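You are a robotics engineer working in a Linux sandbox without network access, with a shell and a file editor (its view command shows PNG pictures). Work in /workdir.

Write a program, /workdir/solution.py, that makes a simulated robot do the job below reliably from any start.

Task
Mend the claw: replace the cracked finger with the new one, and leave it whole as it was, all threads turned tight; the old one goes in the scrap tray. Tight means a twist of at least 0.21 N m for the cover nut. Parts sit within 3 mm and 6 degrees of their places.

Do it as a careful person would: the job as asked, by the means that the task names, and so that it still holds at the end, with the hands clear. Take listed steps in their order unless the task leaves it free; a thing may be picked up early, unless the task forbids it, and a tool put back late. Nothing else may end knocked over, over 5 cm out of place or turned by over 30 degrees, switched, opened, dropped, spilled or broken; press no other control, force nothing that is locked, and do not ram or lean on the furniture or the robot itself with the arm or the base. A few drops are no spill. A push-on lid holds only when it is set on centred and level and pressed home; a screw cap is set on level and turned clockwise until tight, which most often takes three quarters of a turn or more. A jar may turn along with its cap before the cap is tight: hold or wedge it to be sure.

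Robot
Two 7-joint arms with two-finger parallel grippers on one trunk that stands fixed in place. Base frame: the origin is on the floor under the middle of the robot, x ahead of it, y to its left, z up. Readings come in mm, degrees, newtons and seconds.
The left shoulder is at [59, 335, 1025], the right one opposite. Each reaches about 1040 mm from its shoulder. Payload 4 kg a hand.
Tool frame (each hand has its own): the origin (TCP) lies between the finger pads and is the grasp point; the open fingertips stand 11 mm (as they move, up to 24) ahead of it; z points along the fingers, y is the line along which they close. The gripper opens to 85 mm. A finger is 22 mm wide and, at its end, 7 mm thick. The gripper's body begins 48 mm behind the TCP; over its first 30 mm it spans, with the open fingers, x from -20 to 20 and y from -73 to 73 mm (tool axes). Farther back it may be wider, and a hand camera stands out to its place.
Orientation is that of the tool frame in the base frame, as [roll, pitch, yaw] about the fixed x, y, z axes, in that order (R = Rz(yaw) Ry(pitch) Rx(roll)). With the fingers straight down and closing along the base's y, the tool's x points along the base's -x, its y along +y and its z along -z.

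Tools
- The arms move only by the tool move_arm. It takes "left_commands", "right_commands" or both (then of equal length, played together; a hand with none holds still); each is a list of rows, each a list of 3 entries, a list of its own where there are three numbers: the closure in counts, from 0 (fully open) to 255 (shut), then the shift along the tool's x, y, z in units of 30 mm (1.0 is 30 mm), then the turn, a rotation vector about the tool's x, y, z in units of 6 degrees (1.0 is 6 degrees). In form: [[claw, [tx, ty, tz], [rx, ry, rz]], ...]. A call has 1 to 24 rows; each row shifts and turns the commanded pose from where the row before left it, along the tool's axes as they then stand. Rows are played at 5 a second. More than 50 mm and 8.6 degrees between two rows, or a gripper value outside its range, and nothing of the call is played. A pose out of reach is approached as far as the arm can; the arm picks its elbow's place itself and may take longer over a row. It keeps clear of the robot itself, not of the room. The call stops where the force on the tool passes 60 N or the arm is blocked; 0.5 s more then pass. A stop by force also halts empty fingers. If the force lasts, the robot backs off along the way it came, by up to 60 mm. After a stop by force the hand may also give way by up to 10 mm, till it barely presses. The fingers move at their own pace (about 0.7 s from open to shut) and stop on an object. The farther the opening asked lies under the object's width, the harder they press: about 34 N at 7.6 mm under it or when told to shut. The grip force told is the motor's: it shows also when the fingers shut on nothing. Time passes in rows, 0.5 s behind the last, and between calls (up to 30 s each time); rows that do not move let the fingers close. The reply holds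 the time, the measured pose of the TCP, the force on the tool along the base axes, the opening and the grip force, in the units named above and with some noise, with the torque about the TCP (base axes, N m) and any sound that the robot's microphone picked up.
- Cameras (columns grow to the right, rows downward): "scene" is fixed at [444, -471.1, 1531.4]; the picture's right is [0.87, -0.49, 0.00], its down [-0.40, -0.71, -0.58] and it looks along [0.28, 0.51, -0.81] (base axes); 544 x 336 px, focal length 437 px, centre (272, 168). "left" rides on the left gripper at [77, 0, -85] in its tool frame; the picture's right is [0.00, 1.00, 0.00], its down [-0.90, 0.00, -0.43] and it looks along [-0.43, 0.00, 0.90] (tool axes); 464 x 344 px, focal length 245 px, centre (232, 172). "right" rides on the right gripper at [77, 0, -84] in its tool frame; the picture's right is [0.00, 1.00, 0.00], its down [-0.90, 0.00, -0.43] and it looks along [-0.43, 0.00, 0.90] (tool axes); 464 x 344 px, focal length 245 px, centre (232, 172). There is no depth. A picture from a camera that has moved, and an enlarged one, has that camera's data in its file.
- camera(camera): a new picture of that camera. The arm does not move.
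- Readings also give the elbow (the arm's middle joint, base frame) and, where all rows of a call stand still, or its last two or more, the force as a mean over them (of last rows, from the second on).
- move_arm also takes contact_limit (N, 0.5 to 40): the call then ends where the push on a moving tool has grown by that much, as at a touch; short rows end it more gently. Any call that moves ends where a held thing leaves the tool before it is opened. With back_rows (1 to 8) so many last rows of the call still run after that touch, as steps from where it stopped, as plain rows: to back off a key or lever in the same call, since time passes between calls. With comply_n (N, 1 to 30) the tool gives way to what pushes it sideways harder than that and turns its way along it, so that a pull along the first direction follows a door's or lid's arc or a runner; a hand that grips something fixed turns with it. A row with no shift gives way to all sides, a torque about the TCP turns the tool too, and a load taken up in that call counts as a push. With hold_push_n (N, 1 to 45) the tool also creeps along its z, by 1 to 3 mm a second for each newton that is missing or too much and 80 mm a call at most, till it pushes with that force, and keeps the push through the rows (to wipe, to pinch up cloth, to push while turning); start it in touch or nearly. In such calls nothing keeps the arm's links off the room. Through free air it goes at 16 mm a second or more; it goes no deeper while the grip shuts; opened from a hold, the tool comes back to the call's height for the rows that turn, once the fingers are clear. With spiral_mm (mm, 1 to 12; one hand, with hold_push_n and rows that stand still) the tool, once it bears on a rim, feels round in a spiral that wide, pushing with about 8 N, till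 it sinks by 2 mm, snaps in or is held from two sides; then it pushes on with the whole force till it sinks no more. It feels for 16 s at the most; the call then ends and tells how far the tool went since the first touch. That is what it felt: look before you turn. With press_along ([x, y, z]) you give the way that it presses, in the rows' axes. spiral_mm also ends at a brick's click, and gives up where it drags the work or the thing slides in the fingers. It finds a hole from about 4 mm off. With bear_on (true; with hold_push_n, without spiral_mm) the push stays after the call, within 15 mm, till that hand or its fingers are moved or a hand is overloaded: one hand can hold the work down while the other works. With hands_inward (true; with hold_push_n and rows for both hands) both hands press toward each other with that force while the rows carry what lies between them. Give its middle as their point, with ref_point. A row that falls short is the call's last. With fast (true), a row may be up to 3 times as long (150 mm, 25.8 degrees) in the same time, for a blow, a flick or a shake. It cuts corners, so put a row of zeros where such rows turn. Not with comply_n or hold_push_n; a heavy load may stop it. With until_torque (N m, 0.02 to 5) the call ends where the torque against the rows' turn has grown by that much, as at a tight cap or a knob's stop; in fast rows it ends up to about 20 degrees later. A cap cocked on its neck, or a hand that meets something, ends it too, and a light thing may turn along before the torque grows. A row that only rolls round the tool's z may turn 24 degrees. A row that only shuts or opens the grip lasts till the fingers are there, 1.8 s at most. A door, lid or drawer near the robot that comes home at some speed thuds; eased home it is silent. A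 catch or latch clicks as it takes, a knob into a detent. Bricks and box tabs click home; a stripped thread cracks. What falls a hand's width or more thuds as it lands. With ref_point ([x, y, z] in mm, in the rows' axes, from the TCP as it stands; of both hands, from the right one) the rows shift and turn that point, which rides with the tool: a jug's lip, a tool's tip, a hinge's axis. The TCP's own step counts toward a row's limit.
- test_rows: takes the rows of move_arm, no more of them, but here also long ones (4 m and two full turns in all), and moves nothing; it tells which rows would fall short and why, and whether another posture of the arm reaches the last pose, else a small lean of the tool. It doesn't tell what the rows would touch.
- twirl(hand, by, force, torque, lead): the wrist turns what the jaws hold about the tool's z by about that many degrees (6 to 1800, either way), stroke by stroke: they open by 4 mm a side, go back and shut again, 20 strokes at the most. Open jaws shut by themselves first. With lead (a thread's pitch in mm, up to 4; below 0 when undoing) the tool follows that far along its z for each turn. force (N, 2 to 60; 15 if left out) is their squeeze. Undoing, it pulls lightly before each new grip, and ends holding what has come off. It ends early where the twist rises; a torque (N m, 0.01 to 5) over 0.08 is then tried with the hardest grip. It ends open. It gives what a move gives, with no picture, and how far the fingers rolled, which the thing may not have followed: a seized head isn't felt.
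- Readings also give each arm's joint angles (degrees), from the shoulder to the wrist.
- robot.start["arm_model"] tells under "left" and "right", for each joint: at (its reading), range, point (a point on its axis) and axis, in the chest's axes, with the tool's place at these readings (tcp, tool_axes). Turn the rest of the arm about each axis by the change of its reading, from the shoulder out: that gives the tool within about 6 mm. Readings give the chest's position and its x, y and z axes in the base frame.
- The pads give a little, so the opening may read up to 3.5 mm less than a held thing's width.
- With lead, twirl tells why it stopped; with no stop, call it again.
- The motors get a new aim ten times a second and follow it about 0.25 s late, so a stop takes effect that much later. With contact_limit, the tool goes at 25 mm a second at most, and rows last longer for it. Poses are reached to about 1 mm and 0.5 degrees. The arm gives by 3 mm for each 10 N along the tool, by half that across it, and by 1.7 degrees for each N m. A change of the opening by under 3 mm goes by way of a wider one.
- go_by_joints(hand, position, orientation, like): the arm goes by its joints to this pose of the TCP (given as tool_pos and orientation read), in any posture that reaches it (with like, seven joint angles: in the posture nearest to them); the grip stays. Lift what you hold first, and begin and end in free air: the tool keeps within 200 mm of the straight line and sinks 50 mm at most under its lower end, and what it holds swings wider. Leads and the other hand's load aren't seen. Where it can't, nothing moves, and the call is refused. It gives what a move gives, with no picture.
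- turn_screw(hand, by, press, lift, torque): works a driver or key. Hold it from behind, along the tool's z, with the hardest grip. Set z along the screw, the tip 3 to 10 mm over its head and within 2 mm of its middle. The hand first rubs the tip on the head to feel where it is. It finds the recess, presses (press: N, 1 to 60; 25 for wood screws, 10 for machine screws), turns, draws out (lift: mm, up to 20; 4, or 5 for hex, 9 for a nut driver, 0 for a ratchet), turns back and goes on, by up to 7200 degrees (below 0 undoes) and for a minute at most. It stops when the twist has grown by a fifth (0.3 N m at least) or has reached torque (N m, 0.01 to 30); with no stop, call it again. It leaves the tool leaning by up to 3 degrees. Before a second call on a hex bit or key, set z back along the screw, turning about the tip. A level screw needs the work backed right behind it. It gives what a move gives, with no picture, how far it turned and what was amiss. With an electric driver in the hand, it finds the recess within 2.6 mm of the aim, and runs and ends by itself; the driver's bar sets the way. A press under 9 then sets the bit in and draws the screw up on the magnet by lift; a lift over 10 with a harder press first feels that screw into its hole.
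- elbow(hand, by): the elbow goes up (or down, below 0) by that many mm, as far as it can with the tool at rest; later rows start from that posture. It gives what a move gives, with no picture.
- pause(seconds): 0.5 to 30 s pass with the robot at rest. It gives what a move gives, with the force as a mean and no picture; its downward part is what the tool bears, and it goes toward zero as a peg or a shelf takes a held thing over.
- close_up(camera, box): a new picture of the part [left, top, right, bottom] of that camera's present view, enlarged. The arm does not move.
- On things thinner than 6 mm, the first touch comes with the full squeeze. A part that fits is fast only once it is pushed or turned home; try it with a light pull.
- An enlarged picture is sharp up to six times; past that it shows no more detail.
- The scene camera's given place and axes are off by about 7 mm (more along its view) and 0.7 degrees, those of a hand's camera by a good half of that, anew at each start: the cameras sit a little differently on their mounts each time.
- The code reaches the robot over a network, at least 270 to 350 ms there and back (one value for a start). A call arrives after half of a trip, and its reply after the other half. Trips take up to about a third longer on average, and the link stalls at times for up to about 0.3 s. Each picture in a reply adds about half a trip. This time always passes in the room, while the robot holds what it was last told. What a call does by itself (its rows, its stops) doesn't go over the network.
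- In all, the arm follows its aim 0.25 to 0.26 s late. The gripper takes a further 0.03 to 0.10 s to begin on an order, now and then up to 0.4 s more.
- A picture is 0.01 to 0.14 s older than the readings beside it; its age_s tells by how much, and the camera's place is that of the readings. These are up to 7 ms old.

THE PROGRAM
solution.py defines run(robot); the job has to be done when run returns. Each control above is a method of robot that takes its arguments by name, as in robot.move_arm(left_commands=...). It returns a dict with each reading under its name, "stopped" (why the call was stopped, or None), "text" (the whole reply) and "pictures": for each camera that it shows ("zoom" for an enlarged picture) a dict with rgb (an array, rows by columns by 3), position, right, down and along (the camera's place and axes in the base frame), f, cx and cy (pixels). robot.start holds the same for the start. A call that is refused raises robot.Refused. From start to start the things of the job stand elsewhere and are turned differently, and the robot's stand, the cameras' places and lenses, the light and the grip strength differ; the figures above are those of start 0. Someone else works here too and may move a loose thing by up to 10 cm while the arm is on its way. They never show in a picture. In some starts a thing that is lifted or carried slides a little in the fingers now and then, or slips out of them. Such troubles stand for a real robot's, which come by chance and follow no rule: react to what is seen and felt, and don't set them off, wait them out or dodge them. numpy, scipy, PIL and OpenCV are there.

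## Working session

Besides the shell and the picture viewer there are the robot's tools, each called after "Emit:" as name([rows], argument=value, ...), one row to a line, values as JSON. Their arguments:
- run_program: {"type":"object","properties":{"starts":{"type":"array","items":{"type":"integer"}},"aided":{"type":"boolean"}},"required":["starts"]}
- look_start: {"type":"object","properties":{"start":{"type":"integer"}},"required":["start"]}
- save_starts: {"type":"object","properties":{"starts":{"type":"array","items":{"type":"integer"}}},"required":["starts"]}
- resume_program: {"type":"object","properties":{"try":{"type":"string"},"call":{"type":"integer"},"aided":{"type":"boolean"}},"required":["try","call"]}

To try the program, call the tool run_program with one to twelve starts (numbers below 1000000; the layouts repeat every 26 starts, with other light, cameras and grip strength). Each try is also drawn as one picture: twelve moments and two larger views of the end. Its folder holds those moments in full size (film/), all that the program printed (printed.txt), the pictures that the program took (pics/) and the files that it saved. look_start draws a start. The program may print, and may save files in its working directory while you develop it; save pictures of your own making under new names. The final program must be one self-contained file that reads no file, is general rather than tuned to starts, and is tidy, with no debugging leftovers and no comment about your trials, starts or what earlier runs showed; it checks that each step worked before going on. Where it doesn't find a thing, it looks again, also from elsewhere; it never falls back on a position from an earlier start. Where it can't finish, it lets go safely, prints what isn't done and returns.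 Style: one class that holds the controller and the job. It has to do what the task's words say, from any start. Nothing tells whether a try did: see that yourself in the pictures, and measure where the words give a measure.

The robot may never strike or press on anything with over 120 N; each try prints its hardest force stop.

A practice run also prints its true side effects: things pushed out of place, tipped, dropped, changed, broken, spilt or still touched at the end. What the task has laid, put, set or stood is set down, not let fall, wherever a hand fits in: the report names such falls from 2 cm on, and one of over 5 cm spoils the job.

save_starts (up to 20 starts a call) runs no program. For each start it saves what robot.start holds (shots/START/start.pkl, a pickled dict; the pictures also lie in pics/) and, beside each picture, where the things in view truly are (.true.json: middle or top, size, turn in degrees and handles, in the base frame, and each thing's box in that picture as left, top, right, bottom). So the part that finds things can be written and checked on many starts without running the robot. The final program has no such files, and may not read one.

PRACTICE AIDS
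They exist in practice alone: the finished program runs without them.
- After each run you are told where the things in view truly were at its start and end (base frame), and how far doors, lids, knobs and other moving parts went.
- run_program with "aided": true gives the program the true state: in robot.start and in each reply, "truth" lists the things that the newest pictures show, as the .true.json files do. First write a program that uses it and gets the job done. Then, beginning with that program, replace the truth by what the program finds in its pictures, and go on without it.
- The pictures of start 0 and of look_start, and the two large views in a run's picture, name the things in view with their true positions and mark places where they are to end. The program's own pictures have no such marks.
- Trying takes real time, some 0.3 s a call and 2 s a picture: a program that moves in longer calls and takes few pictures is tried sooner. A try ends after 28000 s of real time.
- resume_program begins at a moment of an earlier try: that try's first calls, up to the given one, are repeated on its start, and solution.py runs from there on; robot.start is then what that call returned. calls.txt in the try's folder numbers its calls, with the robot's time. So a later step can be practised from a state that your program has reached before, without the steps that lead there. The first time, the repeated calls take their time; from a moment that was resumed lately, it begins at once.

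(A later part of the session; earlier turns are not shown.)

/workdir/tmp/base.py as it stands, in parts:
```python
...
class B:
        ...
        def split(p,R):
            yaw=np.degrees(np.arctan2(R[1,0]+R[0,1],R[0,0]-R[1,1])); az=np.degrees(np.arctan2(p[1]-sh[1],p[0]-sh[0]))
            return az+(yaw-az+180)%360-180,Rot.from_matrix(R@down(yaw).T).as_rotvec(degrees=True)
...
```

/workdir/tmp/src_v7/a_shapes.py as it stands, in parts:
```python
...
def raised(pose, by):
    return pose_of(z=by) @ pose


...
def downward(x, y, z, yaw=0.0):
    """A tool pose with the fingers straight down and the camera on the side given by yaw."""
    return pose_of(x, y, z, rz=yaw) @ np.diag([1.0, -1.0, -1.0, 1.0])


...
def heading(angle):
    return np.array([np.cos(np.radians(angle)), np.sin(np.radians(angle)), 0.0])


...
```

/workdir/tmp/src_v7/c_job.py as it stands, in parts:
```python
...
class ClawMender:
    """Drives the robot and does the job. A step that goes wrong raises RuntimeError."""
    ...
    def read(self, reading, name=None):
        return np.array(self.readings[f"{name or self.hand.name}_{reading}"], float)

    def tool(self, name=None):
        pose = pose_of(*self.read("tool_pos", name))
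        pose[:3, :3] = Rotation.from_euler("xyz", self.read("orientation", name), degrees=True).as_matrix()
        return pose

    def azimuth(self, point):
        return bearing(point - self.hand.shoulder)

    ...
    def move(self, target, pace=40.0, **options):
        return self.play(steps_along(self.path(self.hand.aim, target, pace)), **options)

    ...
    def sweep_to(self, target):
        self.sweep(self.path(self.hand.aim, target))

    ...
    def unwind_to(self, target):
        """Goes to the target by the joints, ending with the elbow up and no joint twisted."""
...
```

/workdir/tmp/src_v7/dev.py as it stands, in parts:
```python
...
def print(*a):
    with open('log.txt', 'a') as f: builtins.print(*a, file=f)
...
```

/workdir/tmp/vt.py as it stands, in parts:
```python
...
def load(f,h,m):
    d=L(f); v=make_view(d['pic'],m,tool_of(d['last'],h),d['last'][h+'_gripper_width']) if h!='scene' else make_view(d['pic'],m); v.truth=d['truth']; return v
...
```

View /workdir/runs/033_start112/film.png

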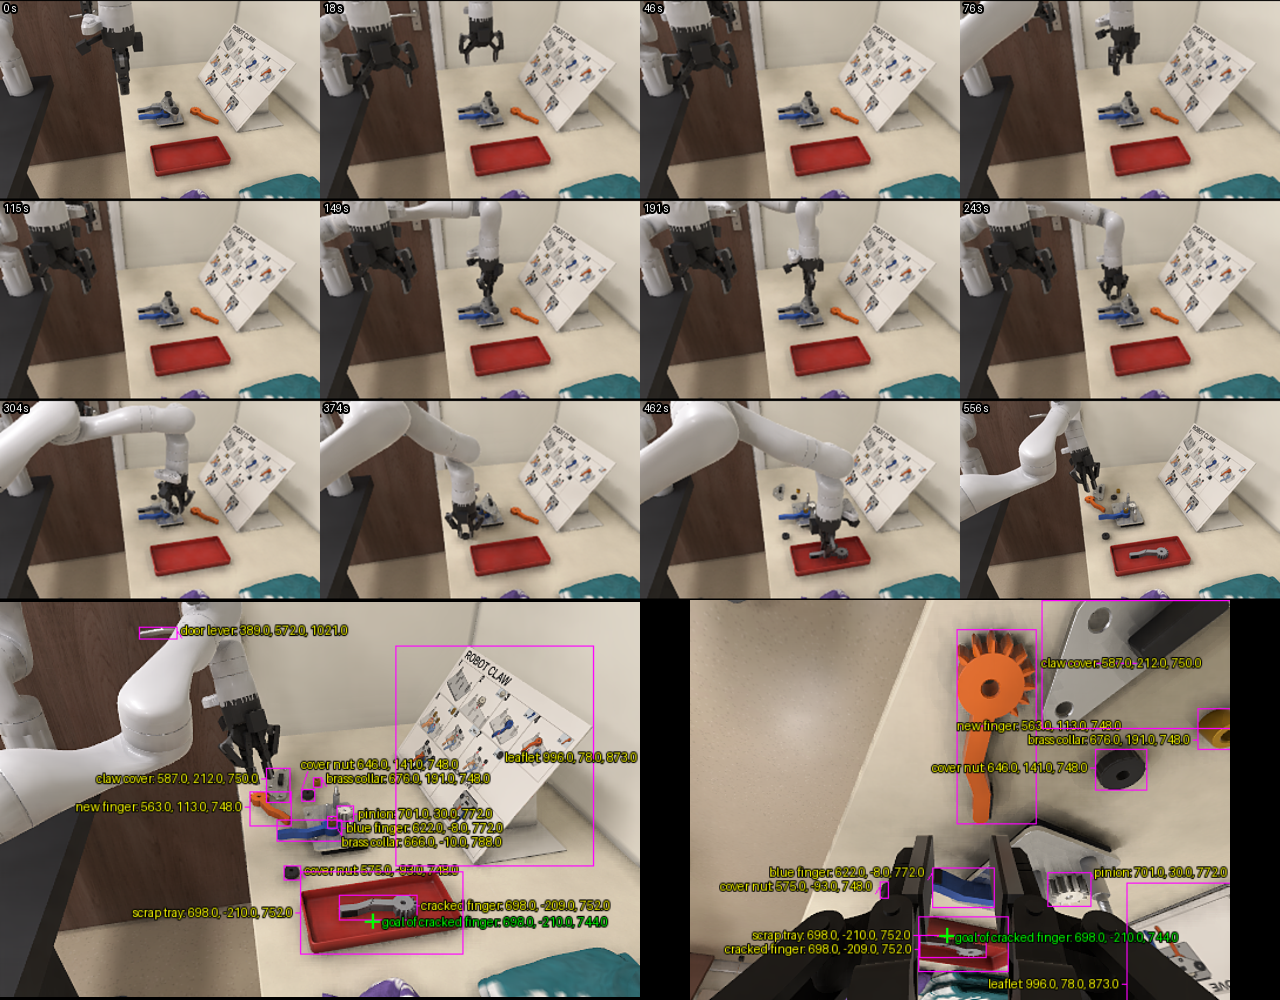

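```bash
cd /workdir && cat src/dev.py tmp/build.py tmp/lg.sh && cp solution.py tmp/final_v7.py && python tmp/build.py until=7 verbose=1 err=5
```

```text
# ======== development only
import pickle, time, traceback, builtins, os
np.set_printoptions(precision=1, suppress=True, linewidth=200)
def print(*a):
    with open('log.txt', 'a') as f: builtins.print(*a, file=f)
def fmt(p): return '(%.1f %.1f %.1f y%.1f t%.1f)' % (*p[:3, 3], bearing(p[:3, 0]), np.degrees(np.arccos(np.clip(p[2, 2], -1, 1))))
TRUE = {'nut': 'cover nut', 'cover': 'claw cover', 'collar': 'brass collar', 'tray': 'scrap tray'}
_search = search
def search(views, body, *a, **k):
    t = time.process_time(); r = _search(views, body, *a, **k)
    name = [n for n, v in globals().items() if v is body][0]
    c = Dev.me.hand.claw
    if not (len(a) > 5): print('      search', name, len(views), fmt(r[0] if c is None or body is WHOLE_CLAW else inv(c) @ r[0]), 'score %.2f' % r[1], '%.1fs' % (time.process_time() - t))
    return r
class Dev(ClawMender):
    def __init__(s, robot):
        Dev.me = s; s.n = 0; s.truth = {}; s.done = 0; s.skip = 0; s.rng = np.random.default_rng(int(abs(robot.start['left_tool_pos'][0] * 10)) + OPT.get('seed', 0)); s.drops = 0
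        if 'resume' in OPT:
            start = robot.start; st = pickle.load(open(OPT['resume'], 'rb'))
            super().__init__(SimpleNamespace(start=pickle.load(open('/workdir/shots/0/start.pkl', 'rb'))))
            s.robot, s.readings = robot, start; s.restore(st); s.skip = st['done']; s.call('pause', seconds=0.5)
        else: super().__init__(robot)
    def state(s):
        return dict(sighted=s.sighted, mounts=s.mounts, hands=s.hands, hand=s.hand.name, bare=None if s.bare is None else np.packbits(s.bare), done=s.done, time=s.readings['time_s'],
                    things=[{k: (v.name if k == 'owner' and v else v) for k, v in vars(t).items() if k in ('pose', 'sure', 'owner', 'lift')} for t in s.things])
    def restore(s, st):
        s.sighted = st['sighted']; s.mounts, s.hands = st['mounts'], st['hands']; H = {h.name: h for h in s.hands}; s.hand = H[st['hand']]
        s.bare = None if st['bare'] is None else np.unpackbits(st['bare'])[:MAP[..., 0].size].reshape(MAP.shape[:2]) > 0
        for t, d in zip(s.things, st['things']):
            vars(t).update(d)
            if d.get('owner'): t.owner = H[d['owner']]
    def call(s, control, **k):
        r = super().call(control, **k); s.last = r
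        if control == 'move_arm' and not r['stopped'] and 'hold_push_n' not in k:
            aim = s.hand.aim; rows = k[s.hand.name + '_commands']
            for row in rows: aim = aim @ pose_of(*np.multiply(row[1], 30), *np.multiply(row[2], 6))
            e = step_of(inv(aim) @ s.tool())
            if np.abs(e).max() > OPT.get('err', 2):
                print('      ERR', r['time_s'], e, 'rows', len(rows), 'tot', step_of(inv(s.hand.aim) @ aim), [x for x in k if 'comm' not in x])
                if False: r = super().call('pause', seconds=1); print('         after pause', step_of(inv(aim) @ s.tool()))
        if s.sighted is not None and 'left_elbow' in r:
            v = moved(inv(s.sighted), r['left_elbow'])[1]
            if v > getattr(s, 'vmax', 400) + 10: s.vmax = v; print('      ELBOW', round(v), r['time_s'], control)
        if control == 'go_by_joints': print('      JOINTS', s.read('joint angles').round(), np.round(k['like']))
        for l in r['text'].split('\n'):
            if not l.startswith(('left_', 'right_', 'chest', 'time_s')) and 'joints allow' not in l and control in ('move_arm', 'pause', 'go_by_joints') and 'as much as was asked' not in l: print('      !', l[:170])
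        if OPT.get('verbose') and control == 'move_arm': print('        ', r['time_s'], fmt(inv(s.hand.claw if s.hand.claw is not None else np.eye(4)) @ s.tool()), s.read('contact_force'), s.read('torque')[2], s.read('gripper_width'), [x for x in k if 'comm' not in x], bool(r['stopped']))
        return r
    def best_fit(s, thing, views, *a):
        r = super().best_fit(thing, views, *a); print('      search FIT', len(views), r[0] is not None and fmt(r[0]), 'score %.2f' % r[1]); return r
    def look(s, point=None, radius=0.0, camera=None):
        v = super().look(point, radius, camera); s.n += 1
        p = dict(list(s.last['pictures'].values())[0]); p['rgb'] = cv2.imencode('.png', p['rgb'])[1]; cam = camera or s.hand.name
        pickle.dump(dict(pic=p, cam=cam, tool=v.tool, width=0 if cam == 'scene' else s.read('gripper_width', cam), state=s.state(), truth=s.last.get('truth'), point=point), open('v%03d.pkl' % s.n, 'wb'))
        print('      look v%03d' % s.n, cam, 'wide' if point is None else 'zoom'); return v
    def play(s, steps, **o):
        steps = np.array(steps, float)
        if s.held and s.held.pose[2, 3] < 110 and not o and len(steps) > 2 and norm(steps[:, :2].sum(0)) > 20 and s.drops < OPT.get('drops', 0) and s.rng.random() < OPT.get('p', .3) and any(n in s.held.name for n in OPT.get('only', [''])):
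            k = s.rng.integers(0, len(steps)); k and super().play(steps[:k]); s.drops += 1; print('  INJECTED DROP', s.held.name, fmt(s.held.pose))
            R = s.rows(list(steps[k:k + 4]) + [np.zeros(6)] * 3)
            for row in list(R.values())[0][2:]: row[0] = counts(s.pinch.width + 8)
            s.call('move_arm', **R); s.hand.aim = s.tool(); return super().play([np.zeros(6)] * 4)
        return super().play(steps, **o)
    def attempt(s, step, *a, **k):
        if 'fixnow' in OPT and not k: ClawMender.attempt(s, s.fix, getattr(s, OPT['fixnow']), tries=OPT.get('tries', 8)); return False
        s.done += 1
        if s.done <= s.skip: return True
        if s.done > OPT.get('until', 99): return False
        print('== step', s.done, 't', s.readings['time_s'])
        if OPT.get('drops') and not k: k = dict(tries=9); s.drops = 0
        r = super().attempt(step, *a, **k)
        pickle.dump(s.state(), open('state%d.pkl' % s.done, 'wb'))
        if r and 'script' in OPT: exec(open(OPT['script']).read(), dict(globals(), s=s)); return False
        if r and 'tumble' in OPT:
            plan = OPT['tumble'][min(OPT['tumble'], key=lambda x: norm(np.subtract(x, s.robot.start['left_tool_pos'])))]
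            for name, n in plan.get(s.done, ()):
                for i in range(n):
                    part = s.nuts[name == 'nut'] if name.startswith('nut') else getattr(s, name)
                    if not (ClawMender.attempt(s, s.tumble, part, tries=2) and ClawMender.attempt(s, s.fix, part, tries=4)): print('  GAVE UP'); return False
                ClawMender.attempt(s, s.make_safe, tries=2)
            return s.done < max(plan)
        return r
    def fix(s, part):
        if part is s.old: return s.scrap(part)
        if part.round: s.put_on(part); s.rise(); return print('  FIXED')
        for _ in range(5):
            if s.pick(part): return print('  FIXED')
            s.park()
        raise RuntimeError('not square')
    def tumble(s, part):
        if not s.held: s.pick(part)
        a = s.rng.uniform(60, 300); r = s.rng.uniform(15, 70); seat = s.hand.claw @ pose_of(*heading(a) * r) @ part.seat
        s.travel(turned(s.fitting_grip(part, seat), rz=s.rng.uniform(-30, 30)))
        print('  INJECTED DROP', part.name, fmt(part.pose)); s.let_go(); part.sure = False; s.call('pause', seconds=1)
    def seize(s, part, pinch):
        try: super().seize(part, pinch)
        finally:
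            if not s.held or pinch is not part.pinches[0]: print('   seize w', s.read('gripper_width'), 'of', pinch.width, 'F', s.read('contact_force'))
def traced(name):
    f = getattr(ClawMender, name)
    def g(s, *a, **k):
        t = time.process_time(); r = f(s, *a, **k); x = a[0] if a and hasattr(a[0], 'body') else None; c = s.hand.claw
        full = r
        if name == 'choose_grip': r = r[0]
        out = [name, s.hand.name[0], x.name if x else '', 't%.0f' % s.readings['time_s']]
        if isinstance(r, np.ndarray) and r.shape == (4, 4): out += ['->', fmt(r if c is None else inv(c) @ r), 'cpu %.1f' % (time.process_time() - t)]
        elif r is not None: out += ['->', round(float(r), 2)]
        if x and x.pose is not None and not name.startswith('choose'): out += [fmt(x.pose), 'w', s.read('gripper_width')]
        if name == 'measure_claw': out += [fmt(c), step_of(s.mounts[s.hand.name].error)]
        if name == 'slide_on': out += ['F', s.read('contact_force')]
        if x and x.pose is not None and s.last.get('truth') and not name.startswith('choose'):
            m = moved(c @ x.pose, x.body.middle); T = [t for t in s.last['truth'] if t['name'] == TRUE.get(x.name, x.name)]
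            if T: t = min(T, key=lambda t: norm(t['centre'] - m)); out += ['TRUE off', t['centre'] - m, 'y', round(wrap(t['yaw'] + 90 - bearing(c[:3, 0]))), 't', t['tilt']]
        if name == 'choose_grip': out += [[p is full[1] for p in x.pinches].index(True)]
        print('  ', *out); return full
    setattr(Dev, name, g)
for n in 'find_claw measure_claw height_at confirm examine choose_grip choose_place pick set_down slide_on swing_of comes_off twist screw_down turn_over'.split():
    if hasattr(ClawMender, n): traced(n)
def run(robot):
    try: Dev(robot).mend()
    except Exception: print(traceback.format_exc()[-900:])
import sys,pickle
s=''.join(open('/workdir/src/'+f).read() for f in('a_shapes.py','b_pictures.py','c_job.py'))
if sys.argv[1:]!=['final']:
    O=eval('dict(%s)'%','.join(sys.argv[1:]))
    if 'resume' in O:
        r,k=O['resume']; O['resume']=f'/workdir/runs/{r}/state{k}.pkl'; t=pickle.load(open(O['resume'],'rb'))['time']
        print('resume at call',[l.split()[0] for l in open(f'/workdir/runs/{r}/calls.txt') if l[0].isdigit() and float(l.split()[1])<=t+.06][-1])
    if 'tumble' in O: O['tumble']={tuple(pickle.load(open(f'/workdir/shots/{k}/start.pkl','rb'))['left_tool_pos']):v for k,v in O['tumble'].items()}
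    s+='\nOPT=%r\n'%O+open('/workdir/src/dev.py').read()
compile(s,'s','exec'); open('/workdir/solution.py','w').write(s)
#!/bin/bash
# compact log: lg.sh run [from-step] [to-step]
awk -v a=${2:-1} -v b=${3:-99} '/^== step/{k=$3} k>=a&&k<=b' /workdir/runs/$1/log.txt | awk '/^      look/{v=$2;next} {print $0 (($1=="search")?" " v:"")}' | sed -e 's/^ *//; s/ t0\.0)/)/g; s/ cpu [0-9.]*//; s/ [0-9.]*s v/ v/; s/  */ /g; s/search //; s/score //; s/stopped in row [0-9]* ([a-z ]*): //; s/; the commanded.*//' | grep -v "mean force\|^twist.*-> 0\.[012]"
```

```bash
cd /workdir && python - <<'E'
s=open('src/dev.py').read()
s=s.replace("[x for x in k if 'comm' not in x], bool(r['stopped']))","[x for x in k if 'comm' not in x], bool(r['stopped']), 'J', s.read('joint angles').round())")
open('src/dev.py','w').write(s)
E
python tmp/build.py until=7 verbose=1 err=5
```

```text
(no output)
```

Emit:
run_program(starts=[112,107,114,109], aided=true)

```text
start 112: the program ran to its end; ended at 573 s after 233 calls; force stops 0; side effects: none; picture: runs/034_start112/film.png
truly, at the start (base frame, mm): blue finger middle [622.0, -8.0, 772.0], turned -90.0 degrees; new finger middle [821.0, -21.0, 748.0], turned 37.0 degrees; brass collar middle [666.0, 30.0, 788.0], turned -90.0 degrees; brass collar middle [666.0, -10.0, 788.0], turned -90.0 degrees; claw cover middle [679.0, 10.0, 807.0], turned -90.0 degrees; cover nut middle [692.0, 66.0, 809.0], turned -90.0 degrees; cover nut middle [692.0, -46.0, 809.0], turned -90.0 degrees; cracked finger middle [624.0, 27.0, 772.0], turned -90.0 degrees; scrap top [698.0, -210.0, 744.0], turned -90.0 degrees; scrap tray middle [698.0, -210.0, 752.0], turned -90.0 degrees; door lever middle [389.0, 572.0, 1021.0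], turned to -0.0 degrees (shut 0.0, open 40.0); purple t-shirt middle [662.0, -454.0, 764.0], its own corners (two of the hem, then the upper outer ends) [[594.0, -465.0, 741.0], [619.0, -462.0, 742.0], [695.0, -499.0, 741.0], [587.0, -345.0, 741.0]], the middle of its top edge [708.0, -404.0, 742.0], 20% lying open
truly, at the end (base frame, mm): pinion middle [701.0, 30.0, 772.0], turned -75.0 degrees; blue finger middle [622.0, -8.0, 772.0], turned -90.0 degrees; new finger middle [624.0, 27.0, 772.0], turned -90.0 degrees; brass collar middle [676.0, 200.0, 748.0], turned -103.0 degrees; brass collar middle [666.0, -10.0, 788.0], turned -90.0 degrees; claw cover middle [586.0, 211.0, 750.0], turned -103.0 degrees; cover nut middle [646.0, 141.0, 748.0], turned -72.0 degrees; cover nut middle [574.0, -93.0, 748.0], turned -155.0 degrees; cracked finger middle [699.0, -209.0, 752.0], turned -95.0 degrees; scrap top [698.0, -210.0, 744.0], turned -90.0 degrees; scrap tray middle [698.0, -210.0, 752.0], turned -90.0 degrees; door lever middle [389.0, 572.0, 1021.0], turned to -0.0 degrees (shut 0.0, open 40.0); leaflet middle [996.0, 78.0, 873.0], turned -89.0 degrees
truly, parts that move: door lever turns from 0 (shut) to 40 (open) degrees: -0 at the start, -0 to -0 on the way, -0 at the end

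start 107: the program ran to its end; ended at 492 s after 210 calls; force stops 0; side effects: none; picture: runs/034_start107/film.png
truly, at the start (base frame, mm): blue finger middle [622.0, -58.0, 772.0], turned -90.0 degrees; new finger middle [646.0, 91.0, 748.0], turned -47.0 degrees; brass collar middle [666.0, -20.0, 788.0], turned -90.0 degrees; brass collar middle [666.0, -60.0, 788.0], turned -90.0 degrees; claw cover middle [679.0, -40.0, 807.0], turned -90.0 degrees; cover nut middle [692.0, 16.0, 809.0], turned -90.0 degrees; cover nut middle [692.0, -96.0, 809.0], turned -90.0 degrees; cracked finger middle [624.0, -23.0, 772.0], turned -90.0 degrees; scrap top [698.0, -260.0, 744.0], turned -90.0 degrees; door lever middle [389.0, 522.0, 1021.0], turned to -0.0 degrees (shut 0.0, open 40.0)
truly, at the end (base frame, mm): pinion middle [701.0, -20.0, 772.0], turned -75.0 degrees; blue finger middle [622.0, -57.0, 772.0], turned -90.0 degrees; new finger middle [624.0, -23.0, 772.0], turned -89.0 degrees; brass collar middle [666.0, -60.0, 788.0], turned -90.0 degrees; claw cover middle [548.0, 80.0, 750.0], turned -80.0 degrees; cover nut middle [586.0, 159.0, 748.0], turned -69.0 degrees; cover nut middle [574.0, -131.0, 748.0], turned -162.0 degrees; cracked finger middle [702.0, -259.0, 752.0], turned -93.0 degrees; scrap top [698.0, -260.0, 744.0], turned -90.0 degrees; scrap tray middle [698.0, -260.0, 752.0], turned -90.0 degrees; leaflet middle [955.0, 48.0, 873.0], turned -76.0 degrees
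truly, parts that move: door lever turns from 0 (shut) to 40 (open) degrees: -0 at the start, -0 to -0 on the way, -0 at the end; door turns from 0 (shut) to 100 (open) degrees: 0 at the start, 0 to 0 on the way, 0 at the end

start 114: the program ran to its end; ended at 551 s after 222 calls; force stops 0; side effects: none; picture: runs/034_start114/film.png
truly, at the start (base frame, mm): blue finger middle [587.0, 435.0, 772.0], turned -45.0 degrees; new finger middle [435.0, 620.0, 748.0], turned 91.0 degrees; brass collar middle [619.0, 464.0, 788.0], turned -45.0 degrees; claw cover middle [614.0, 487.0, 807.0], turned -45.0 degrees; cover nut middle [584.0, 536.0, 809.0], turned -45.0 degrees; cover nut middle [663.0, 457.0, 809.0], turned -45.0 degrees; cracked finger middle [563.0, 461.0, 772.0], turned -45.0 degrees; scrap top [783.0, 345.0, 744.0], turned -45.0 degrees
truly, at the end (base frame, mm): pinion middle [616.0, 517.0, 772.0], turned -29.0 degrees; blue finger middle [587.0, 434.0, 772.0], turned -44.0 degrees; new finger middle [563.0, 461.0, 772.0], turned -45.0 degrees; brass collar middle [619.0, 464.0, 788.0], turned -44.0 degrees; claw cover middle [410.0, 718.0, 750.0], turned -31.0 degrees; cover nut middle [485.0, 526.0, 748.0], turned -19.0 degrees; cover nut middle [626.0, 344.0, 748.0], turned -29.0 degrees; cracked finger middle [781.0, 342.0, 752.0], turned -49.0 degrees; scrap top [783.0, 345.0, 744.0], turned -45.0 degrees; scrap tray middle [783.0, 345.0, 752.0], turned -45.0 degrees; leaflet middle [830.0, 698.0, 873.0], turned -37.0 degrees
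truly, parts that move: door lever turns from 0 (shut) to 40 (open) degrees: -0 at the start, -0 to -0 on the way, -0 at the end

start 109: the program ran to its end; ended at 444 s after 188 calls; force stops 0; side effects: none; picture: runs/034_start109/film.png
truly, at the start (base frame, mm): blue finger middle [551.0, 329.0, 772.0], turned -45.0 degrees; new finger middle [351.0, 629.0, 748.0], turned 28.0 degrees; brass collar middle [556.0, 386.0, 788.0], turned -45.0 degrees; claw cover middle [579.0, 381.0, 807.0], turned -45.0 degrees; cover nut middle [549.0, 430.0, 809.0], turned -45.0 degrees; cover nut middle [628.0, 351.0, 809.0], turned -45.0 degrees; cracked finger middle [528.0, 355.0, 772.0], turned -45.0 degrees; scrap top [748.0, 239.0, 744.0], turned -45.0 degrees; door lever middle [-24.0, 573.0, 1021.0], turned to -0.0 degrees (shut 0.0, open 40.0)
truly, at the end (base frame, mm): pinion middle [581.0, 411.0, 772.0], turned -30.0 degrees; blue finger middle [551.0, 329.0, 772.0], turned -45.0 degrees; new finger middle [527.0, 355.0, 772.0], turned -45.0 degrees; brass collar middle [584.0, 358.0, 788.0], turned -45.0 degrees; claw cover middle [382.0, 491.0, 750.0], turned -26.0 degrees; cover nut middle [499.0, 484.0, 748.0], turned -33.0 degrees; cover nut middle [436.0, 406.0, 748.0], turned -18.0 degrees; cracked finger middle [749.0, 241.0, 752.0], turned -48.0 degrees; scrap top [748.0, 239.0, 744.0], turned -45.0 degrees; scrap tray middle [748.0, 239.0, 752.0], turned -45.0 degrees; leaflet middle [689.0, 625.0, 873.0], turned -44.0 degrees
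truly, parts that move: door lever turns from 0 (shut) to 40 (open) degrees: -0 at the start, -0 to -0 on the way, -0 at the end
```

```bash
cd /workdir; bash tmp/lg.sh 034_start112 7 7 | cut -c1-200 | sed -e "s/\[\] False//; s/'contact_limit'/cl/" | head -110
```

```text
== step 7 t 463.1
466.5 (-61.7 -0.5 124.8 y0.1 t179.8) [ 0.3 -0.4 -0.2] -0.01 84.7  J [ 25. 56. -18. 54. 16. 73. -40.]
swing_of r blue finger t466 -> 0.5 (0.0 -20.0 24.0 y0.5) w 84.7 TRUE off [0.3 0.5 0.1] y 0 t 0
choose_grip r new finger t466 -> (141.7 -38.2 29.3 y129.9 t152.4) 0
474.6 (128.9 -52.4 110.8 y131.9 t165.8) [ 0.4 0. -0.2] 0.01 84.7  J [ 16. 74. -35. 20. 35. 76. 104.]
NEW_FINGER 1 (127.5 1.5 0.0 y126.8) 0.61 v032
confirm r new finger t475 -> 1.0 (127.5 1.5 0.0 y126.8) w 84.7 TRUE off [1.1 0.3 0.1] y 127 t 0
choose_grip r new finger t475 -> (141.7 -38.2 29.3 y129.8 t152.4) 0
480.0 (130.9 -34.1 111.0 y129.7 t152.4) [0.9 0.1 0.2] 0.02 26.6  J [ 26. 71. -26. 29. 50. 70. 88.]
484.2 (140.9 -36.7 29.2 y129.8 t152.5) [-0.2 0.6 -0.7] -0.01 26.6 [cl] False J [ 25. 78. -24. 28. 51. 64. 86.]
485.6 (140.9 -36.4 30.1 y129.8 t152.4) [0.1 0. 1.4] 0.03 15.0  J [ 25. 78. -24. 29. 51. 64. 86.]
488.3 (141.8 -38.1 74.6 y129.7 t152.4) [ 0.3 0.1 -0.3] -0.01 15.0 [cl] False J [ 25. 75. -24. 27. 49. 68. 89.]
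pick r new finger t488 -> 0.0 (125.6 -1.6 46.0 y131.9 t11.1) w 15.0 TRUE off [-0.6 -0. -1.3] y 137 t 1
choose_place r new finger t488 -> (-110.0 100.0 30.5 y-75.3 t155.1)
491.0 (141.9 -37.9 117.6 y129.8 t152.4) [-0.2 -0.6 0.2] -0.01 15.0  J [ 26. 73. -25. 23. 48. 72. 92.]
496.7 (-39.0 62.3 147.0 y-17.7 t175.5) [-0.4 0.9 0.4] -0.01 15.0  J [ 30. 60. -20. 39. 19. 78. -61.]
500.1 (-109.5 100.2 117.2 y-75.2 t155.0) [ 1. -1. -1.] -0.01 15.0  J [ 20. 55. -24. 63. -5. 56. -105.]
504.9 (-110.3 99.4 32.9 y-75.1 t155.1) [-0.4 -0.3 -0.1] -0.02 13.9 [cl] True J [ 20. 62. -23. 66. -6. 47. -102.]
506.7 (-109.9 99.3 33.0 y-75.1 t155.1) [0. 0.8 0.1] 0.04 25.2  J [ 20. 62. -23. 66. -6. 48. -102.]
508.8 (-106.6 88.2 59.3 y-75.1 t155.1) [-0.6 -0.2 0.5] -0.02 25.2 [cl] False J [ 19. 59. -23. 66. -6. 50. -102.]
511.0 (-105.7 88.8 113.2 y-75.2 t155.1) [ 0.3 -0.3 0.4] 0.0 25.2  J [ 19. 55. -22. 64. -7. 56. -103.]
set_down r new finger t511 (-109.0 60.9 2.5 y-78.0 t0.3) w 25.2 TRUE off [ 1.1 -0.4 -2.4] y -71 t 0
514.3 (-279.3 -226.9 315.9 y-70.3 t179.6) [-0.1 0.1 0.2] -0.03 25.2  J [ 4. 6. -17. 99. 2. 75. -92.]
516.4 (-117.7 103.9 229.1 y-131.8 t179.7) [-0.9 -0.2 0.2] -0.02 85.1  J [ 21. 34. -5. 74. 3. 72. 106.]
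FIT 1 (-103.6 61.2 0.0 y-70.8) 0.56 v033
523.8 (-119.2 100.2 173.9 y-74.9 t179.8) [ 0.5 0.6 -0.2] -0.03 85.1  J [30. 37. 9. 80. -6. 64. 55.]
527.9 (-119.4 99.8 172.8 y24.8 t179.7) [0.3 0. 0.1] 0.01 85.1  J [ 43. 39. 34. 81. -23. 67. -32.]
FIT 2 (-103.8 61.3 0.0 y-71.2) 0.59 v035
examine l new finger t528 -> 1.0 (-103.8 61.3 0.0 y-71.2) w 85.1 TRUE off [0.1 0.5 0.1] y -71 t 0
538.7 (-286.5 182.3 316.2 y25.2 t179.9) [ 0.3 -0.8 0.3] 0.02 85.1  J [ 59. 6. 40. 100. -4. 76. -44.]
choose_grip r new finger t539 -> (-113.4 110.8 27.5 y-68.2 t180.0) 0
542.0 (-114.2 110.4 112.1 y-68.5 t179.6) [ 0.3 -0.1 0. ] -0.01 84.9  J [ 37. 61. -16. 44. 15. 77. -117.]
NEW_FINGER 1 (-104.4 60.2 0.0 y-71.3) 0.62 v036
confirm r new finger t542 -> 1.0 (-104.4 60.2 0.0 y-71.3) w 84.9 TRUE off [1.1 1.9 0.1] y -71 t 0
choose_grip r new finger t542 -> (-113.9 109.8 27.5 y-68.3 t180.0) 0
544.7 (-114.4 108.6 111.8 y-68.4 t179.8) [ 0.7 -0.4 1.1] 0.01 25.6  J [ 37. 60. -16. 46. 14. 76. -117.]
549.0 (-113.1 109.4 27.7 y-68.4 t179.9) [0.1 0.6 0.3] 0.03 25.6 [cl] False J [ 37. 66. -15. 50. 15. 66. -118.]
550.5 (-113.1 109.2 27.4 y-68.5 t179.9) [ 0.2 -0.2 0.1] -0.02 14.3  J [ 37. 65. -15. 50. 15. 66. -118.]
NEW_FINGER 1 (-104.2 60.5 0.0 y-70.4) 0.52 v037
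confirm r new finger t550 -> 1.0 (-104.2 60.5 0.0 y-70.4) w 14.3 TRUE off [1.5 0.9 0.1] y -70 t 0
554.0 (-113.5 109.5 73.0 y-68.4 t179.8) [-0.3 -1.1 -0.2] 0.03 14.3 [cl] False J [ 37. 62. -16. 48. 15. 71. -118.]
pick r new finger t554 -> 1.0 (-104.5 60.9 45.5 y-70.3 t0.1) w 14.3 TRUE off [0.9 0.6 0.5] y -70 t 0
555.3 (-113.8 109.3 115.3 y-68.4 t179.8) [-0.2 -0.3 -1.7] 0.03 14.3  J [ 37. 60. -16. 45. 14. 77. -117.]
558.2 (-49.8 28.2 114.5 y1.9 t179.9) [-0.4 0.8 -0.6] -0.02 14.3  J [ 24. 62. -29. 44. 26. 78. -43.]
559.3 (-48.1 28.2 99.9 y1.8 t180.0) [0.4 0.9 0.3] -0.03 14.3  J [ 24. 63. -29. 45. 26. 77. -43.]
563.9 (-48.1 27.2 51.5 y1.8 t179.9) [2. 0.3 0.6] 0.01 14.3 [cl] True J [ 24. 66. -28. 48. 27. 71. -44.]
slide_on r new finger t564 (0.9 19.1 24.1 y-0.1) w 14.3 F [2. 0.3 0.6] TRUE off [-0.4 1.6 0. ] y 0 t 0
565.7 (-49.0 27.5 51.3 y1.8 t179.9) [ 0.3 -0.3 -0.1] 0.03 25.2  J [ 24. 66. -28. 48. 27. 71. -44.]
567.2 (-48.2 28.1 111.0 y1.8 t179.9) [-0.5 0.7 -1.4] 0.0 25.2  J [ 24. 62. -28. 44. 25. 78. -42.]
568.8 (-60.0 1.2 126.1 y0.1 t179.9) [ 0.6 -0.2 0.2] -0.03 85.0  J [ 22. 58. -28. 52. 24. 75. -44.]
swing_of r new finger t569 -> 0.0 (0.0 20.0 24.0 y0.0) w 85.0 TRUE off [0.5 0.8 0.1] y 0 t 0
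570.6 (-60.1 -0.1 126.0 y0.1 t179.9) [0.1 0.1 0.6] -0.03 85.0  J [ 21. 57. -28. 52. 24. 75. -44.]
swing_of r blue finger t571 -> 0.5 (0.0 -20.0 24.0 y0.5) w 85.0 TRUE off [0.3 0.5 0.1] y 0 t 0
572.4 (-60.3 0.1 126.0 y0.1 t180.0) [-0.4 0. -0.5] 0.0 85.0  J [ 22. 57. -28. 52. 24. 75. -44.]
swing_of r blue finger t572 -> 0.5 (0.0 -20.0 24.0 y0.5) w 85.0 TRUE off [0.3 0.5 0.1] y 0 t 0
Not done: put the collar back; put the cover back; tighten the second nut; tighten the first nut; check the new finger; check the blue finger; check the tray.
```

```bash
cd /workdir && grep -H Setback runs/034_*/log.txt
```

```text
runs/034_start114/log.txt:Setback: the nut slipped out of the fingers.
runs/034_start114/log.txt:Setback: the fingers missed the nut.
```

```bash
cd /workdir && cat > solution.py <<'E'
def run(robot):
    print("\n".join(l for l in robot.start["text"].split("\n") if not any(k in l for k in ("torque","grasp","chest","contact"))))
E
```

```text
(no output)
```

Emit:
resume_program(try="033_start112", call=202)

```text
start 112: the program ran to its end; ended at 499 s after 0 calls; force stops 0; side effects: gr new is still touched; picture: runs/035_start112/film.png
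truly, at the start (base frame, mm): blue finger middle [622.0, -8.0, 772.0], turned -90.0 degrees; new finger middle [821.0, -21.0, 748.0], turned 37.0 degrees; brass collar middle [666.0, 30.0, 788.0], turned -90.0 degrees; brass collar middle [666.0, -10.0, 788.0], turned -90.0 degrees; claw cover middle [679.0, 10.0, 807.0], turned -90.0 degrees; cover nut middle [692.0, 66.0, 809.0], turned -90.0 degrees; cover nut middle [692.0, -46.0, 809.0], turned -90.0 degrees; cracked finger middle [624.0, 27.0, 772.0], turned -90.0 degrees; scrap top [698.0, -210.0, 744.0], turned -90.0 degrees; scrap tray middle [698.0, -210.0, 752.0], turned -90.0 degrees; door lever middle [389.0, 572.0, 1021.0], turned to -0.0 degrees (shut 0.0, open 40.0); purple t-shirt middle [662.0, -454.0, 764.0], its own corners (two of the hem, then the upper outer ends) [[594.0, -465.0, 741.0], [619.0, -462.0, 742.0], [695.0, -499.0, 741.0], [587.0, -345.0, 741.0]], the middle of its top edge [708.0, -404.0, 742.0], 20% lying open
truly, at the end (base frame, mm): pinion middle [701.0, 30.0, 772.0], turned -75.0 degrees; blue finger middle [622.0, -8.0, 772.0], turned -90.0 degrees; new finger middle [564.0, 114.0, 839.0], turned 29.0 degrees; brass collar middle [676.0, 191.0, 748.0], turned -119.0 degrees; brass collar middle [666.0, -10.0, 788.0], turned -90.0 degrees; claw cover middle [587.0, 212.0, 750.0], turned -103.0 degrees; cover nut middle [646.0, 141.0, 748.0], turned -72.0 degrees; cover nut middle [575.0, -93.0, 748.0], turned -152.0 degrees; cracked finger middle [698.0, -209.0, 752.0], turned -94.0 degrees; scrap top [698.0, -210.0, 744.0], turned -90.0 degrees; scrap tray middle [698.0, -210.0, 752.0], turned -90.0 degrees; door lever middle [389.0, 572.0, 1021.0], turned to -0.0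 degrees (shut 0.0, open 40.0); leaflet middle [996.0, 78.0, 873.0], turned -89.0 degrees
truly, parts that move: door lever turns from 0 (shut) to 40 (open) degrees: -0 at the start, -0 to -0 on the way, -0 at the end
time_s: 498.5
left_tool_pos: [381.9, 192.9, 1055.8]
left_orientation: [-179.9, -0.2, -114.2]
left_gripper_width: 29.9
left_joint angles: [20.5, 6.2, -2.4, 98.1, 0.1, 75.6, 91.2]
left_elbow: [104.1, 319.4, 1444.6]
right_tool_pos: [555.2, 110.0, 861.9]
right_orientation: [180.0, 20.9, 119.4]
right_gripper_width: 14.7
right_joint angles: [44.9, 67.5, -24.2, 32.2, 40.8, 92.9, 61.1]
right_elbow: [339.5, -61.0, 1187.9]
right hand out of reach, approached as far as the arm can: row 2 (row 2: the arm would meet the other arm; short by 5.0 mm and 4.0 degrees)
right joints allow a turn about the tool's z of: [0.0, -120.0]
```

Emit:
resume_program(try="033_start112", call=211)

```text
start 112: the program ran to its end; ended at 519 s after 0 calls; force stops 0; side effects: none; picture: runs/036_start112/film.png
truly, at the start (base frame, mm): blue finger middle [622.0, -8.0, 772.0], turned -90.0 degrees; new finger middle [821.0, -21.0, 748.0], turned 37.0 degrees; brass collar middle [666.0, 30.0, 788.0], turned -90.0 degrees; brass collar middle [666.0, -10.0, 788.0], turned -90.0 degrees; claw cover middle [679.0, 10.0, 807.0], turned -90.0 degrees; cover nut middle [692.0, 66.0, 809.0], turned -90.0 degrees; cover nut middle [692.0, -46.0, 809.0], turned -90.0 degrees; cracked finger middle [624.0, 27.0, 772.0], turned -90.0 degrees; scrap top [698.0, -210.0, 744.0], turned -90.0 degrees; scrap tray middle [698.0, -210.0, 752.0], turned -90.0 degrees; door lever middle [389.0, 572.0, 1021.0], turned to -0.0 degrees (shut 0.0, open 40.0); purple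 t-shirt middle [662.0, -454.0, 764.0], its own corners (two of the hem, then the upper outer ends) [[594.0, -465.0, 741.0], [619.0, -462.0, 742.0], [695.0, -499.0, 741.0], [587.0, -345.0, 741.0]], the middle of its top edge [708.0, -404.0, 742.0], 20% lying open
truly, at the end (base frame, mm): pinion middle [701.0, 30.0, 772.0], turned -75.0 degrees; blue finger middle [622.0, -8.0, 772.0], turned -90.0 degrees; new finger middle [563.0, 113.0, 748.0], turned 30.0 degrees; brass collar middle [676.0, 191.0, 748.0], turned -119.0 degrees; brass collar middle [666.0, -10.0, 788.0], turned -90.0 degrees; claw cover middle [587.0, 212.0, 750.0], turned -103.0 degrees; cover nut middle [646.0, 141.0, 748.0], turned -72.0 degrees; cover nut middle [575.0, -93.0, 748.0], turned -152.0 degrees; cracked finger middle [698.0, -209.0, 752.0], turned -94.0 degrees; scrap top [698.0, -210.0, 744.0], turned -90.0 degrees; scrap tray middle [698.0, -210.0, 752.0], turned -90.0 degrees; door lever middle [389.0, 572.0, 1021.0], turned to -0.0 degrees (shut 0.0, open 40.0); leaflet middle [996.0, 78.0, 873.0], turned -89.0 degrees
truly, parts that move: door lever turns from 0 (shut) to 40 (open) degrees: -0 at the start, -0 to -0 on the way, -0 at the end
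time_s: 518.6
left_tool_pos: [384.3, 191.7, 1054.7]
left_orientation: [-179.9, -0.2, -114.3]
left_gripper_width: 85.1
left_joint angles: [20.5, 6.6, -2.5, 97.9, 0.1, 75.4, 91.3]
left_elbow: [107.1, 318.4, 1444.6]
left hand out of reach, approached as far as the arm can: row 1 (row 1: the arm would meet the other arm; short by 36.0 mm and 3.0 degrees)
right_tool_pos: [544.8, 108.9, 844.5]
right_orientation: [179.7, 20.5, 118.8]
right_gripper_width: 25.1
right_joint angles: [36.8, 86.1, -106.0, 37.3, 116.9, 116.3, 50.9]
right_elbow: [404.5, -90.0, 1058.9]
left joints allow a turn about the tool's z of: [80.0, 0.0]
```

```bash
cd /workdir; python - <<'E'
import pickle,glob,json,numpy as np,os
np.set_printoptions(precision=0,suppress=True)
for d in sorted(glob.glob('shots/*'),key=lambda x:int(x.split('/')[1])):
    s=pickle.load(open(d+'/start.pkl','rb'))
    T=[t for f in glob.glob(d+'/pics/*.true.json') for t in (lambda j: j if isinstance(j,list) else j.get('things',j.get('truth',[])))(json.load(open(f)))]
    c=[t for t in T if t['name']=='claw cover']
    o=[]
    for n,sh in(('left',(59,335)),('right',(59,-335))):
        p=np.array(s[n+'_tool_pos'][:2])-sh
        o.append('%s r%4.0f az%4.0f'%(n[0],np.hypot(*p),np.degrees(np.arctan2(p[1],p[0]))))
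    print(d,*o,c and (np.array(c[0]['centre']),round(c[0]['yaw'])), np.array(s['left_tool_pos']))
E
```

```text
shots/0 l r 465 az -17 r r 388 az  22 (array([679., -40., 807.]), -90) [ 504.  202. 1023.]
shots/1 l r 472 az  26 r r 440 az  -0 (array([614., 416., 807.]), -45) [ 485.  539. 1044.]
shots/2 l r 419 az  -9 r r 438 az  29 (array([679.,  60., 807.]), -90) [ 473.  268. 1038.]
shots/3 l r 398 az -23 r r 465 az  17 (array([679., -40., 807.]), -90) [ 424.  178. 1102.]
shots/4 l r 381 az  21 r r 490 az  50 (array([579., 452., 807.]), -45) [ 416.  470. 1082.]
shots/5 l r 385 az  20 r r 440 az  -0 (array([579., 381., 807.]), -45) [ 422.  464. 1087.]
shots/6 l r 442 az -29 r r 422 az  10 (array([679., -40., 807.]), -90) [ 444.  118. 1070.]
shots/7 l r 394 az -23 r r 439 az  12 (array([679., -40., 807.]), -90) [ 422.  182. 1064.]
shots/8 l r 434 az -12 r r 429 az  11 (array([679.,  10., 807.]), -90) [ 484.  247. 1054.]
shots/9 l r 409 az -25 r r 390 az  22 (array([679.,  10., 807.]), -90) [ 430.  163. 1108.]
shots/10 l r 306 az  32 r r 471 az  48 (array([614., 487., 807.]), -45) [ 320.  495. 1081.]
shots/11 l r 617 az -39 r r 368 az -31 (array([ 416., -544.,  807.]), -135) [ 541.  -50. 1086.]
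shots/12 l r 458 az -16 r r 457 az  15 (array([679.,  60., 807.]), -90) [ 500.  212. 1039.]
shots/13 l r 445 az -13 r r 437 az  12 (array([679., -40., 807.]), -90) [ 492.  232. 1067.]
shots/14 l r 347 az  33 r r 472 az  48 (array([614., 487., 807.]), -45) [ 350.  524. 1014.]
shots/15 l r 441 az -13 r r 422 az  10 (array([679., -40., 807.]), -90) [ 489.  237. 1050.]
shots/16 l r 393 az  17 r r 440 az  -0 (array([650., 452., 807.]), -45) [ 435.  452. 1085.]
shots/17 l r 434 az  23 r r 482 az  49 (array([579., 452., 807.]), -45) [ 457.  508. 1087.]
shots/18 l r 483 az  40 r r 479 az  49 (array([614., 487., 807.]), -45) [ 429.  646. 1014.]
shots/19 l r 446 az  34 r r 440 az  -0 (array([579., 381., 807.]), -45) [ 428.  585. 1023.]
shots/20 l r 461 az -16 r r 450 az  14 (array([679., -40., 807.]), -90) [ 502.  208. 1023.]
shots/21 l r 402 az -24 r r 420 az   9 (array([679., -40., 807.]), -90) [ 426.  172. 1103.]
shots/22 l r 569 az -46 r r 417 az -38 (array([ 452., -579.,  807.]), -135) [ 454.  -74. 1098.]
shots/23 l r 490 az  29 r r 440 az  -0 (array([614., 416., 807.]), -45) [ 487.  574. 1041.]
shots/24 l r 445 az -14 r r 425 az  10 (array([679., -40., 807.]), -90) [ 492.  231. 1020.]
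shots/25 l r 366 az -19 r r 459 az  32 (array([679.,  60., 807.]), -90) [ 405.  217. 1105.]
shots/52 l r 411 az -25 r r 462 az  16 (array([679., -40., 807.]), -90) [ 431.  160. 1074.]
```

```bash
cd /workdir && python tmp/build.py final && python - <<'E'
s=open('solution.py').read()
s=s[:s.index('def run(robot)')]+'''
import pickle
def run(robot):
    c = ClawMender(SimpleNamespace(start=pickle.load(open('/workdir/shots/3/start.pkl', 'rb'))))
    c.robot, c.readings = robot, robot.start
    L, R = c.hands
    for h in c.hands: h.aim = c.tool(h.name)
    def say(t):
        print(t, c.hand.name, c.read('tool_pos'), c.read('joint angles'), [l[:120] for l in c.readings['text'].split('\\n') if 'reach' in l])
    c.hand = R
    try:
        c.move(raised(R.aim, 60), 25); say('raise')
        c.unwind_to(R.home); say('unwind')
    except robot.Refused as e: print('refused', e)
    for c.hand in (L, R):
        h = c.hand; az = c.azimuth(h.home[:3, 3])
        for r in (300, 270, 240):
            for w in (90, -90):
                c.sweep_to(downward(*(h.shoulder + r * heading(az) + (0, 0, 30)), az + w)); say('r%d w%d' % (r, w))
            c.sweep_to(downward(620, h.shoulder[1] / 5, 900, az)); say('  out')
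            try: c.unwind_to(downward(*(h.shoulder + r * heading(az) + (0, 0, 30)), az)); say('  unwind')
            except robot.Refused as e: print('refused', e)
'''
open('solution.py','w').write(s)
E
```

```text
(no output)
```

Emit:
resume_program(try="033_start112", call=211)

```text
start 112: the program ran to its end; ended at 640 s after 40 calls; force stops 0; side effects: none; picture: runs/037_start112/film.png
truly, at the start (base frame, mm): blue finger middle [622.0, -8.0, 772.0], turned -90.0 degrees; new finger middle [821.0, -21.0, 748.0], turned 37.0 degrees; brass collar middle [666.0, 30.0, 788.0], turned -90.0 degrees; brass collar middle [666.0, -10.0, 788.0], turned -90.0 degrees; claw cover middle [679.0, 10.0, 807.0], turned -90.0 degrees; cover nut middle [692.0, 66.0, 809.0], turned -90.0 degrees; cover nut middle [692.0, -46.0, 809.0], turned -90.0 degrees; cracked finger middle [624.0, 27.0, 772.0], turned -90.0 degrees; scrap top [698.0, -210.0, 744.0], turned -90.0 degrees; scrap tray middle [698.0, -210.0, 752.0], turned -90.0 degrees; door lever middle [389.0, 572.0, 1021.0], turned to -0.0 degrees (shut 0.0, open 40.0); purple t-shirt middle [662.0, -454.0, 764.0], its own corners (two of the hem, then the upper outer ends) [[594.0, -465.0, 741.0], [619.0, -462.0, 742.0], [695.0, -499.0, 741.0], [587.0, -345.0, 741.0]], the middle of its top edge [708.0, -404.0, 742.0], 20% lying open
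truly, at the end (base frame, mm): pinion middle [701.0, 30.0, 772.0], turned -75.0 degrees; blue finger middle [622.0, -8.0, 772.0], turned -90.0 degrees; new finger middle [563.0, 113.0, 748.0], turned 30.0 degrees; brass collar middle [676.0, 191.0, 748.0], turned -119.0 degrees; brass collar middle [666.0, -10.0, 788.0], turned -90.0 degrees; claw cover middle [587.0, 212.0, 750.0], turned -103.0 degrees; cover nut middle [646.0, 141.0, 748.0], turned -72.0 degrees; cover nut middle [575.0, -93.0, 748.0], turned -152.0 degrees; cracked finger middle [698.0, -209.0, 752.0], turned -94.0 degrees; scrap top [698.0, -210.0, 744.0], turned -90.0 degrees; door lever middle [389.0, 572.0, 1021.0], turned to -0.0 degrees (shut 0.0, open 40.0); door middle [100.0, 572.0, 999.0], turned to 0.0 degrees (shut 0.0, open 100.0)
truly, parts that move: door lever turns from 0 (shut) to 40 (open) degrees: -0 at the start, -0 to -0 on the way, -0 at the end; door turns from 0 (shut) to 100 (open) degrees: 0 at the start, 0 to 0 on the way, 0 at the end
raise right [545.1 108.1 902.5] [ 38.2  77.6 -92.7  31.1 102.5 114.7  54.2] []
unwind right [ 393.7 -234.7 1054.9] [12.5  5.9 -3.8 98.6  0.6 75.4  0.2] []
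r300 w90 left [ 334.3  215.9 1055.4] [ 24.1  -1.1   1.7 105.9   0.   75.  -89.1] []
r300 w-90 left [ 334.9  215.7 1054.7] [ 2.420e+01 -9.000e-01  1.700e+00  1.059e+02  1.000e-01  7.500e+01
  9.100e+01] []
  out left [618.5  67.9 900.1] [ 33.3  49.2  19.   58.9 -14.7  73.9   6.8] []
  unwind left [ 333.7  216.8 1054.3] [ 2.470e+01 -1.200e+00  2.600e+00  1.062e+02 -1.000e-01  7.480e+01
  1.300e+00] []
r270 w90 left [ 305.9  227.5 1055.2] [ 2.030e+01 -4.900e+00 -1.900e+00  1.095e+02 -1.000e-01  7.570e+01
 -8.900e+01] []
r270 w-90 left [ 306.2  227.7 1054.6] [ 30.1  -5.3   6.9 110.    0.7  75.4  89.9] []
  out left [620.1  69.2 900.9] [ 33.4  49.8  19.8  57.7 -15.4  75.2   7.3] []
  unwind left [ 306.1  228.9 1055.4] [ 2.61e+01 -5.40e+00  3.90e+00  1.10e+02  1.00e-01  7.53e+01  7.00e-01] []
r240 w90 left [ 279.1  239.7 1053.5] [ 16.2  -9.3  -5.  113.4  -0.6  75.7 -87.4] []
r240 w-90 left [ 278.2  240.  1053.5] [ 37.2  -9.9  12.1 113.8   2.4  76.1  87.4] []
  out left [619.6  66.  898.7] [ 35.4  50.2  23.8  58.2 -18.4  75.    8.7] []
  unwind left [ 278.5  240.1 1054.9] [ 22.3  -9.6   0.2 113.4   0.   75.9   1.1] []
r300 w90 right [ 346.1 -249.7 1054.6] [  8.5  -0.7  -6.5 105.7  -0.4  75.   91.8] []
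r300 w-90 right [ 345.4 -249.4 1054.7] [  6.6  -0.6  -8.3 105.6  -0.5  75.1 -88.4] []
  out right [621.1 -65.8 901.3] [ 17.5  50.7 -18.3  56.6  14.7  74.7 -16.7] []
  unwind right [ 345.6 -249.3 1054.7] [ 13.9  -0.8  -1.7 105.8   0.   75.1   1.1] []
r270 w90 right [ 317.1 -258.  1055.1] [ 1.660e+01 -5.300e+00  1.300e+00  1.099e+02 -1.000e-01  7.510e+01
  9.170e+01] []
r270 w-90 right [ 317.1 -257.3 1055.1] [  4.2  -5.  -10.2 109.5  -0.8  75.2 -87.5] []
  out right [620.1 -66.  899.8] [ 16.2  51.1 -21.2  57.   16.8  74.6 -18. ] []
  unwind right [ 316.7 -257.9 1055. ] [ 12.3  -5.2  -2.9 109.8  -0.2  75.2   1.5] []
r240 w90 right [ 289.6 -266.9 1054.9] [ 24.3  -9.3   7.8 113.2   1.1  76.2  89.9] []
r240 w-90 right [ 288.5 -267.1 1054.7] [  0.7  -9.  -11.7 112.8  -2.   76.3 -85.5] []
  out right [619.7 -66.  900.8] [ 15.4  51.5 -23.9  56.7  19.2  75.4 -19.5] []
  unwind right [ 287.9 -266.7 1055. ] [ 1.520e+01 -9.400e+00  2.000e-01  1.133e+02 -1.000e-01  7.600e+01
  1.700e+00] []
```

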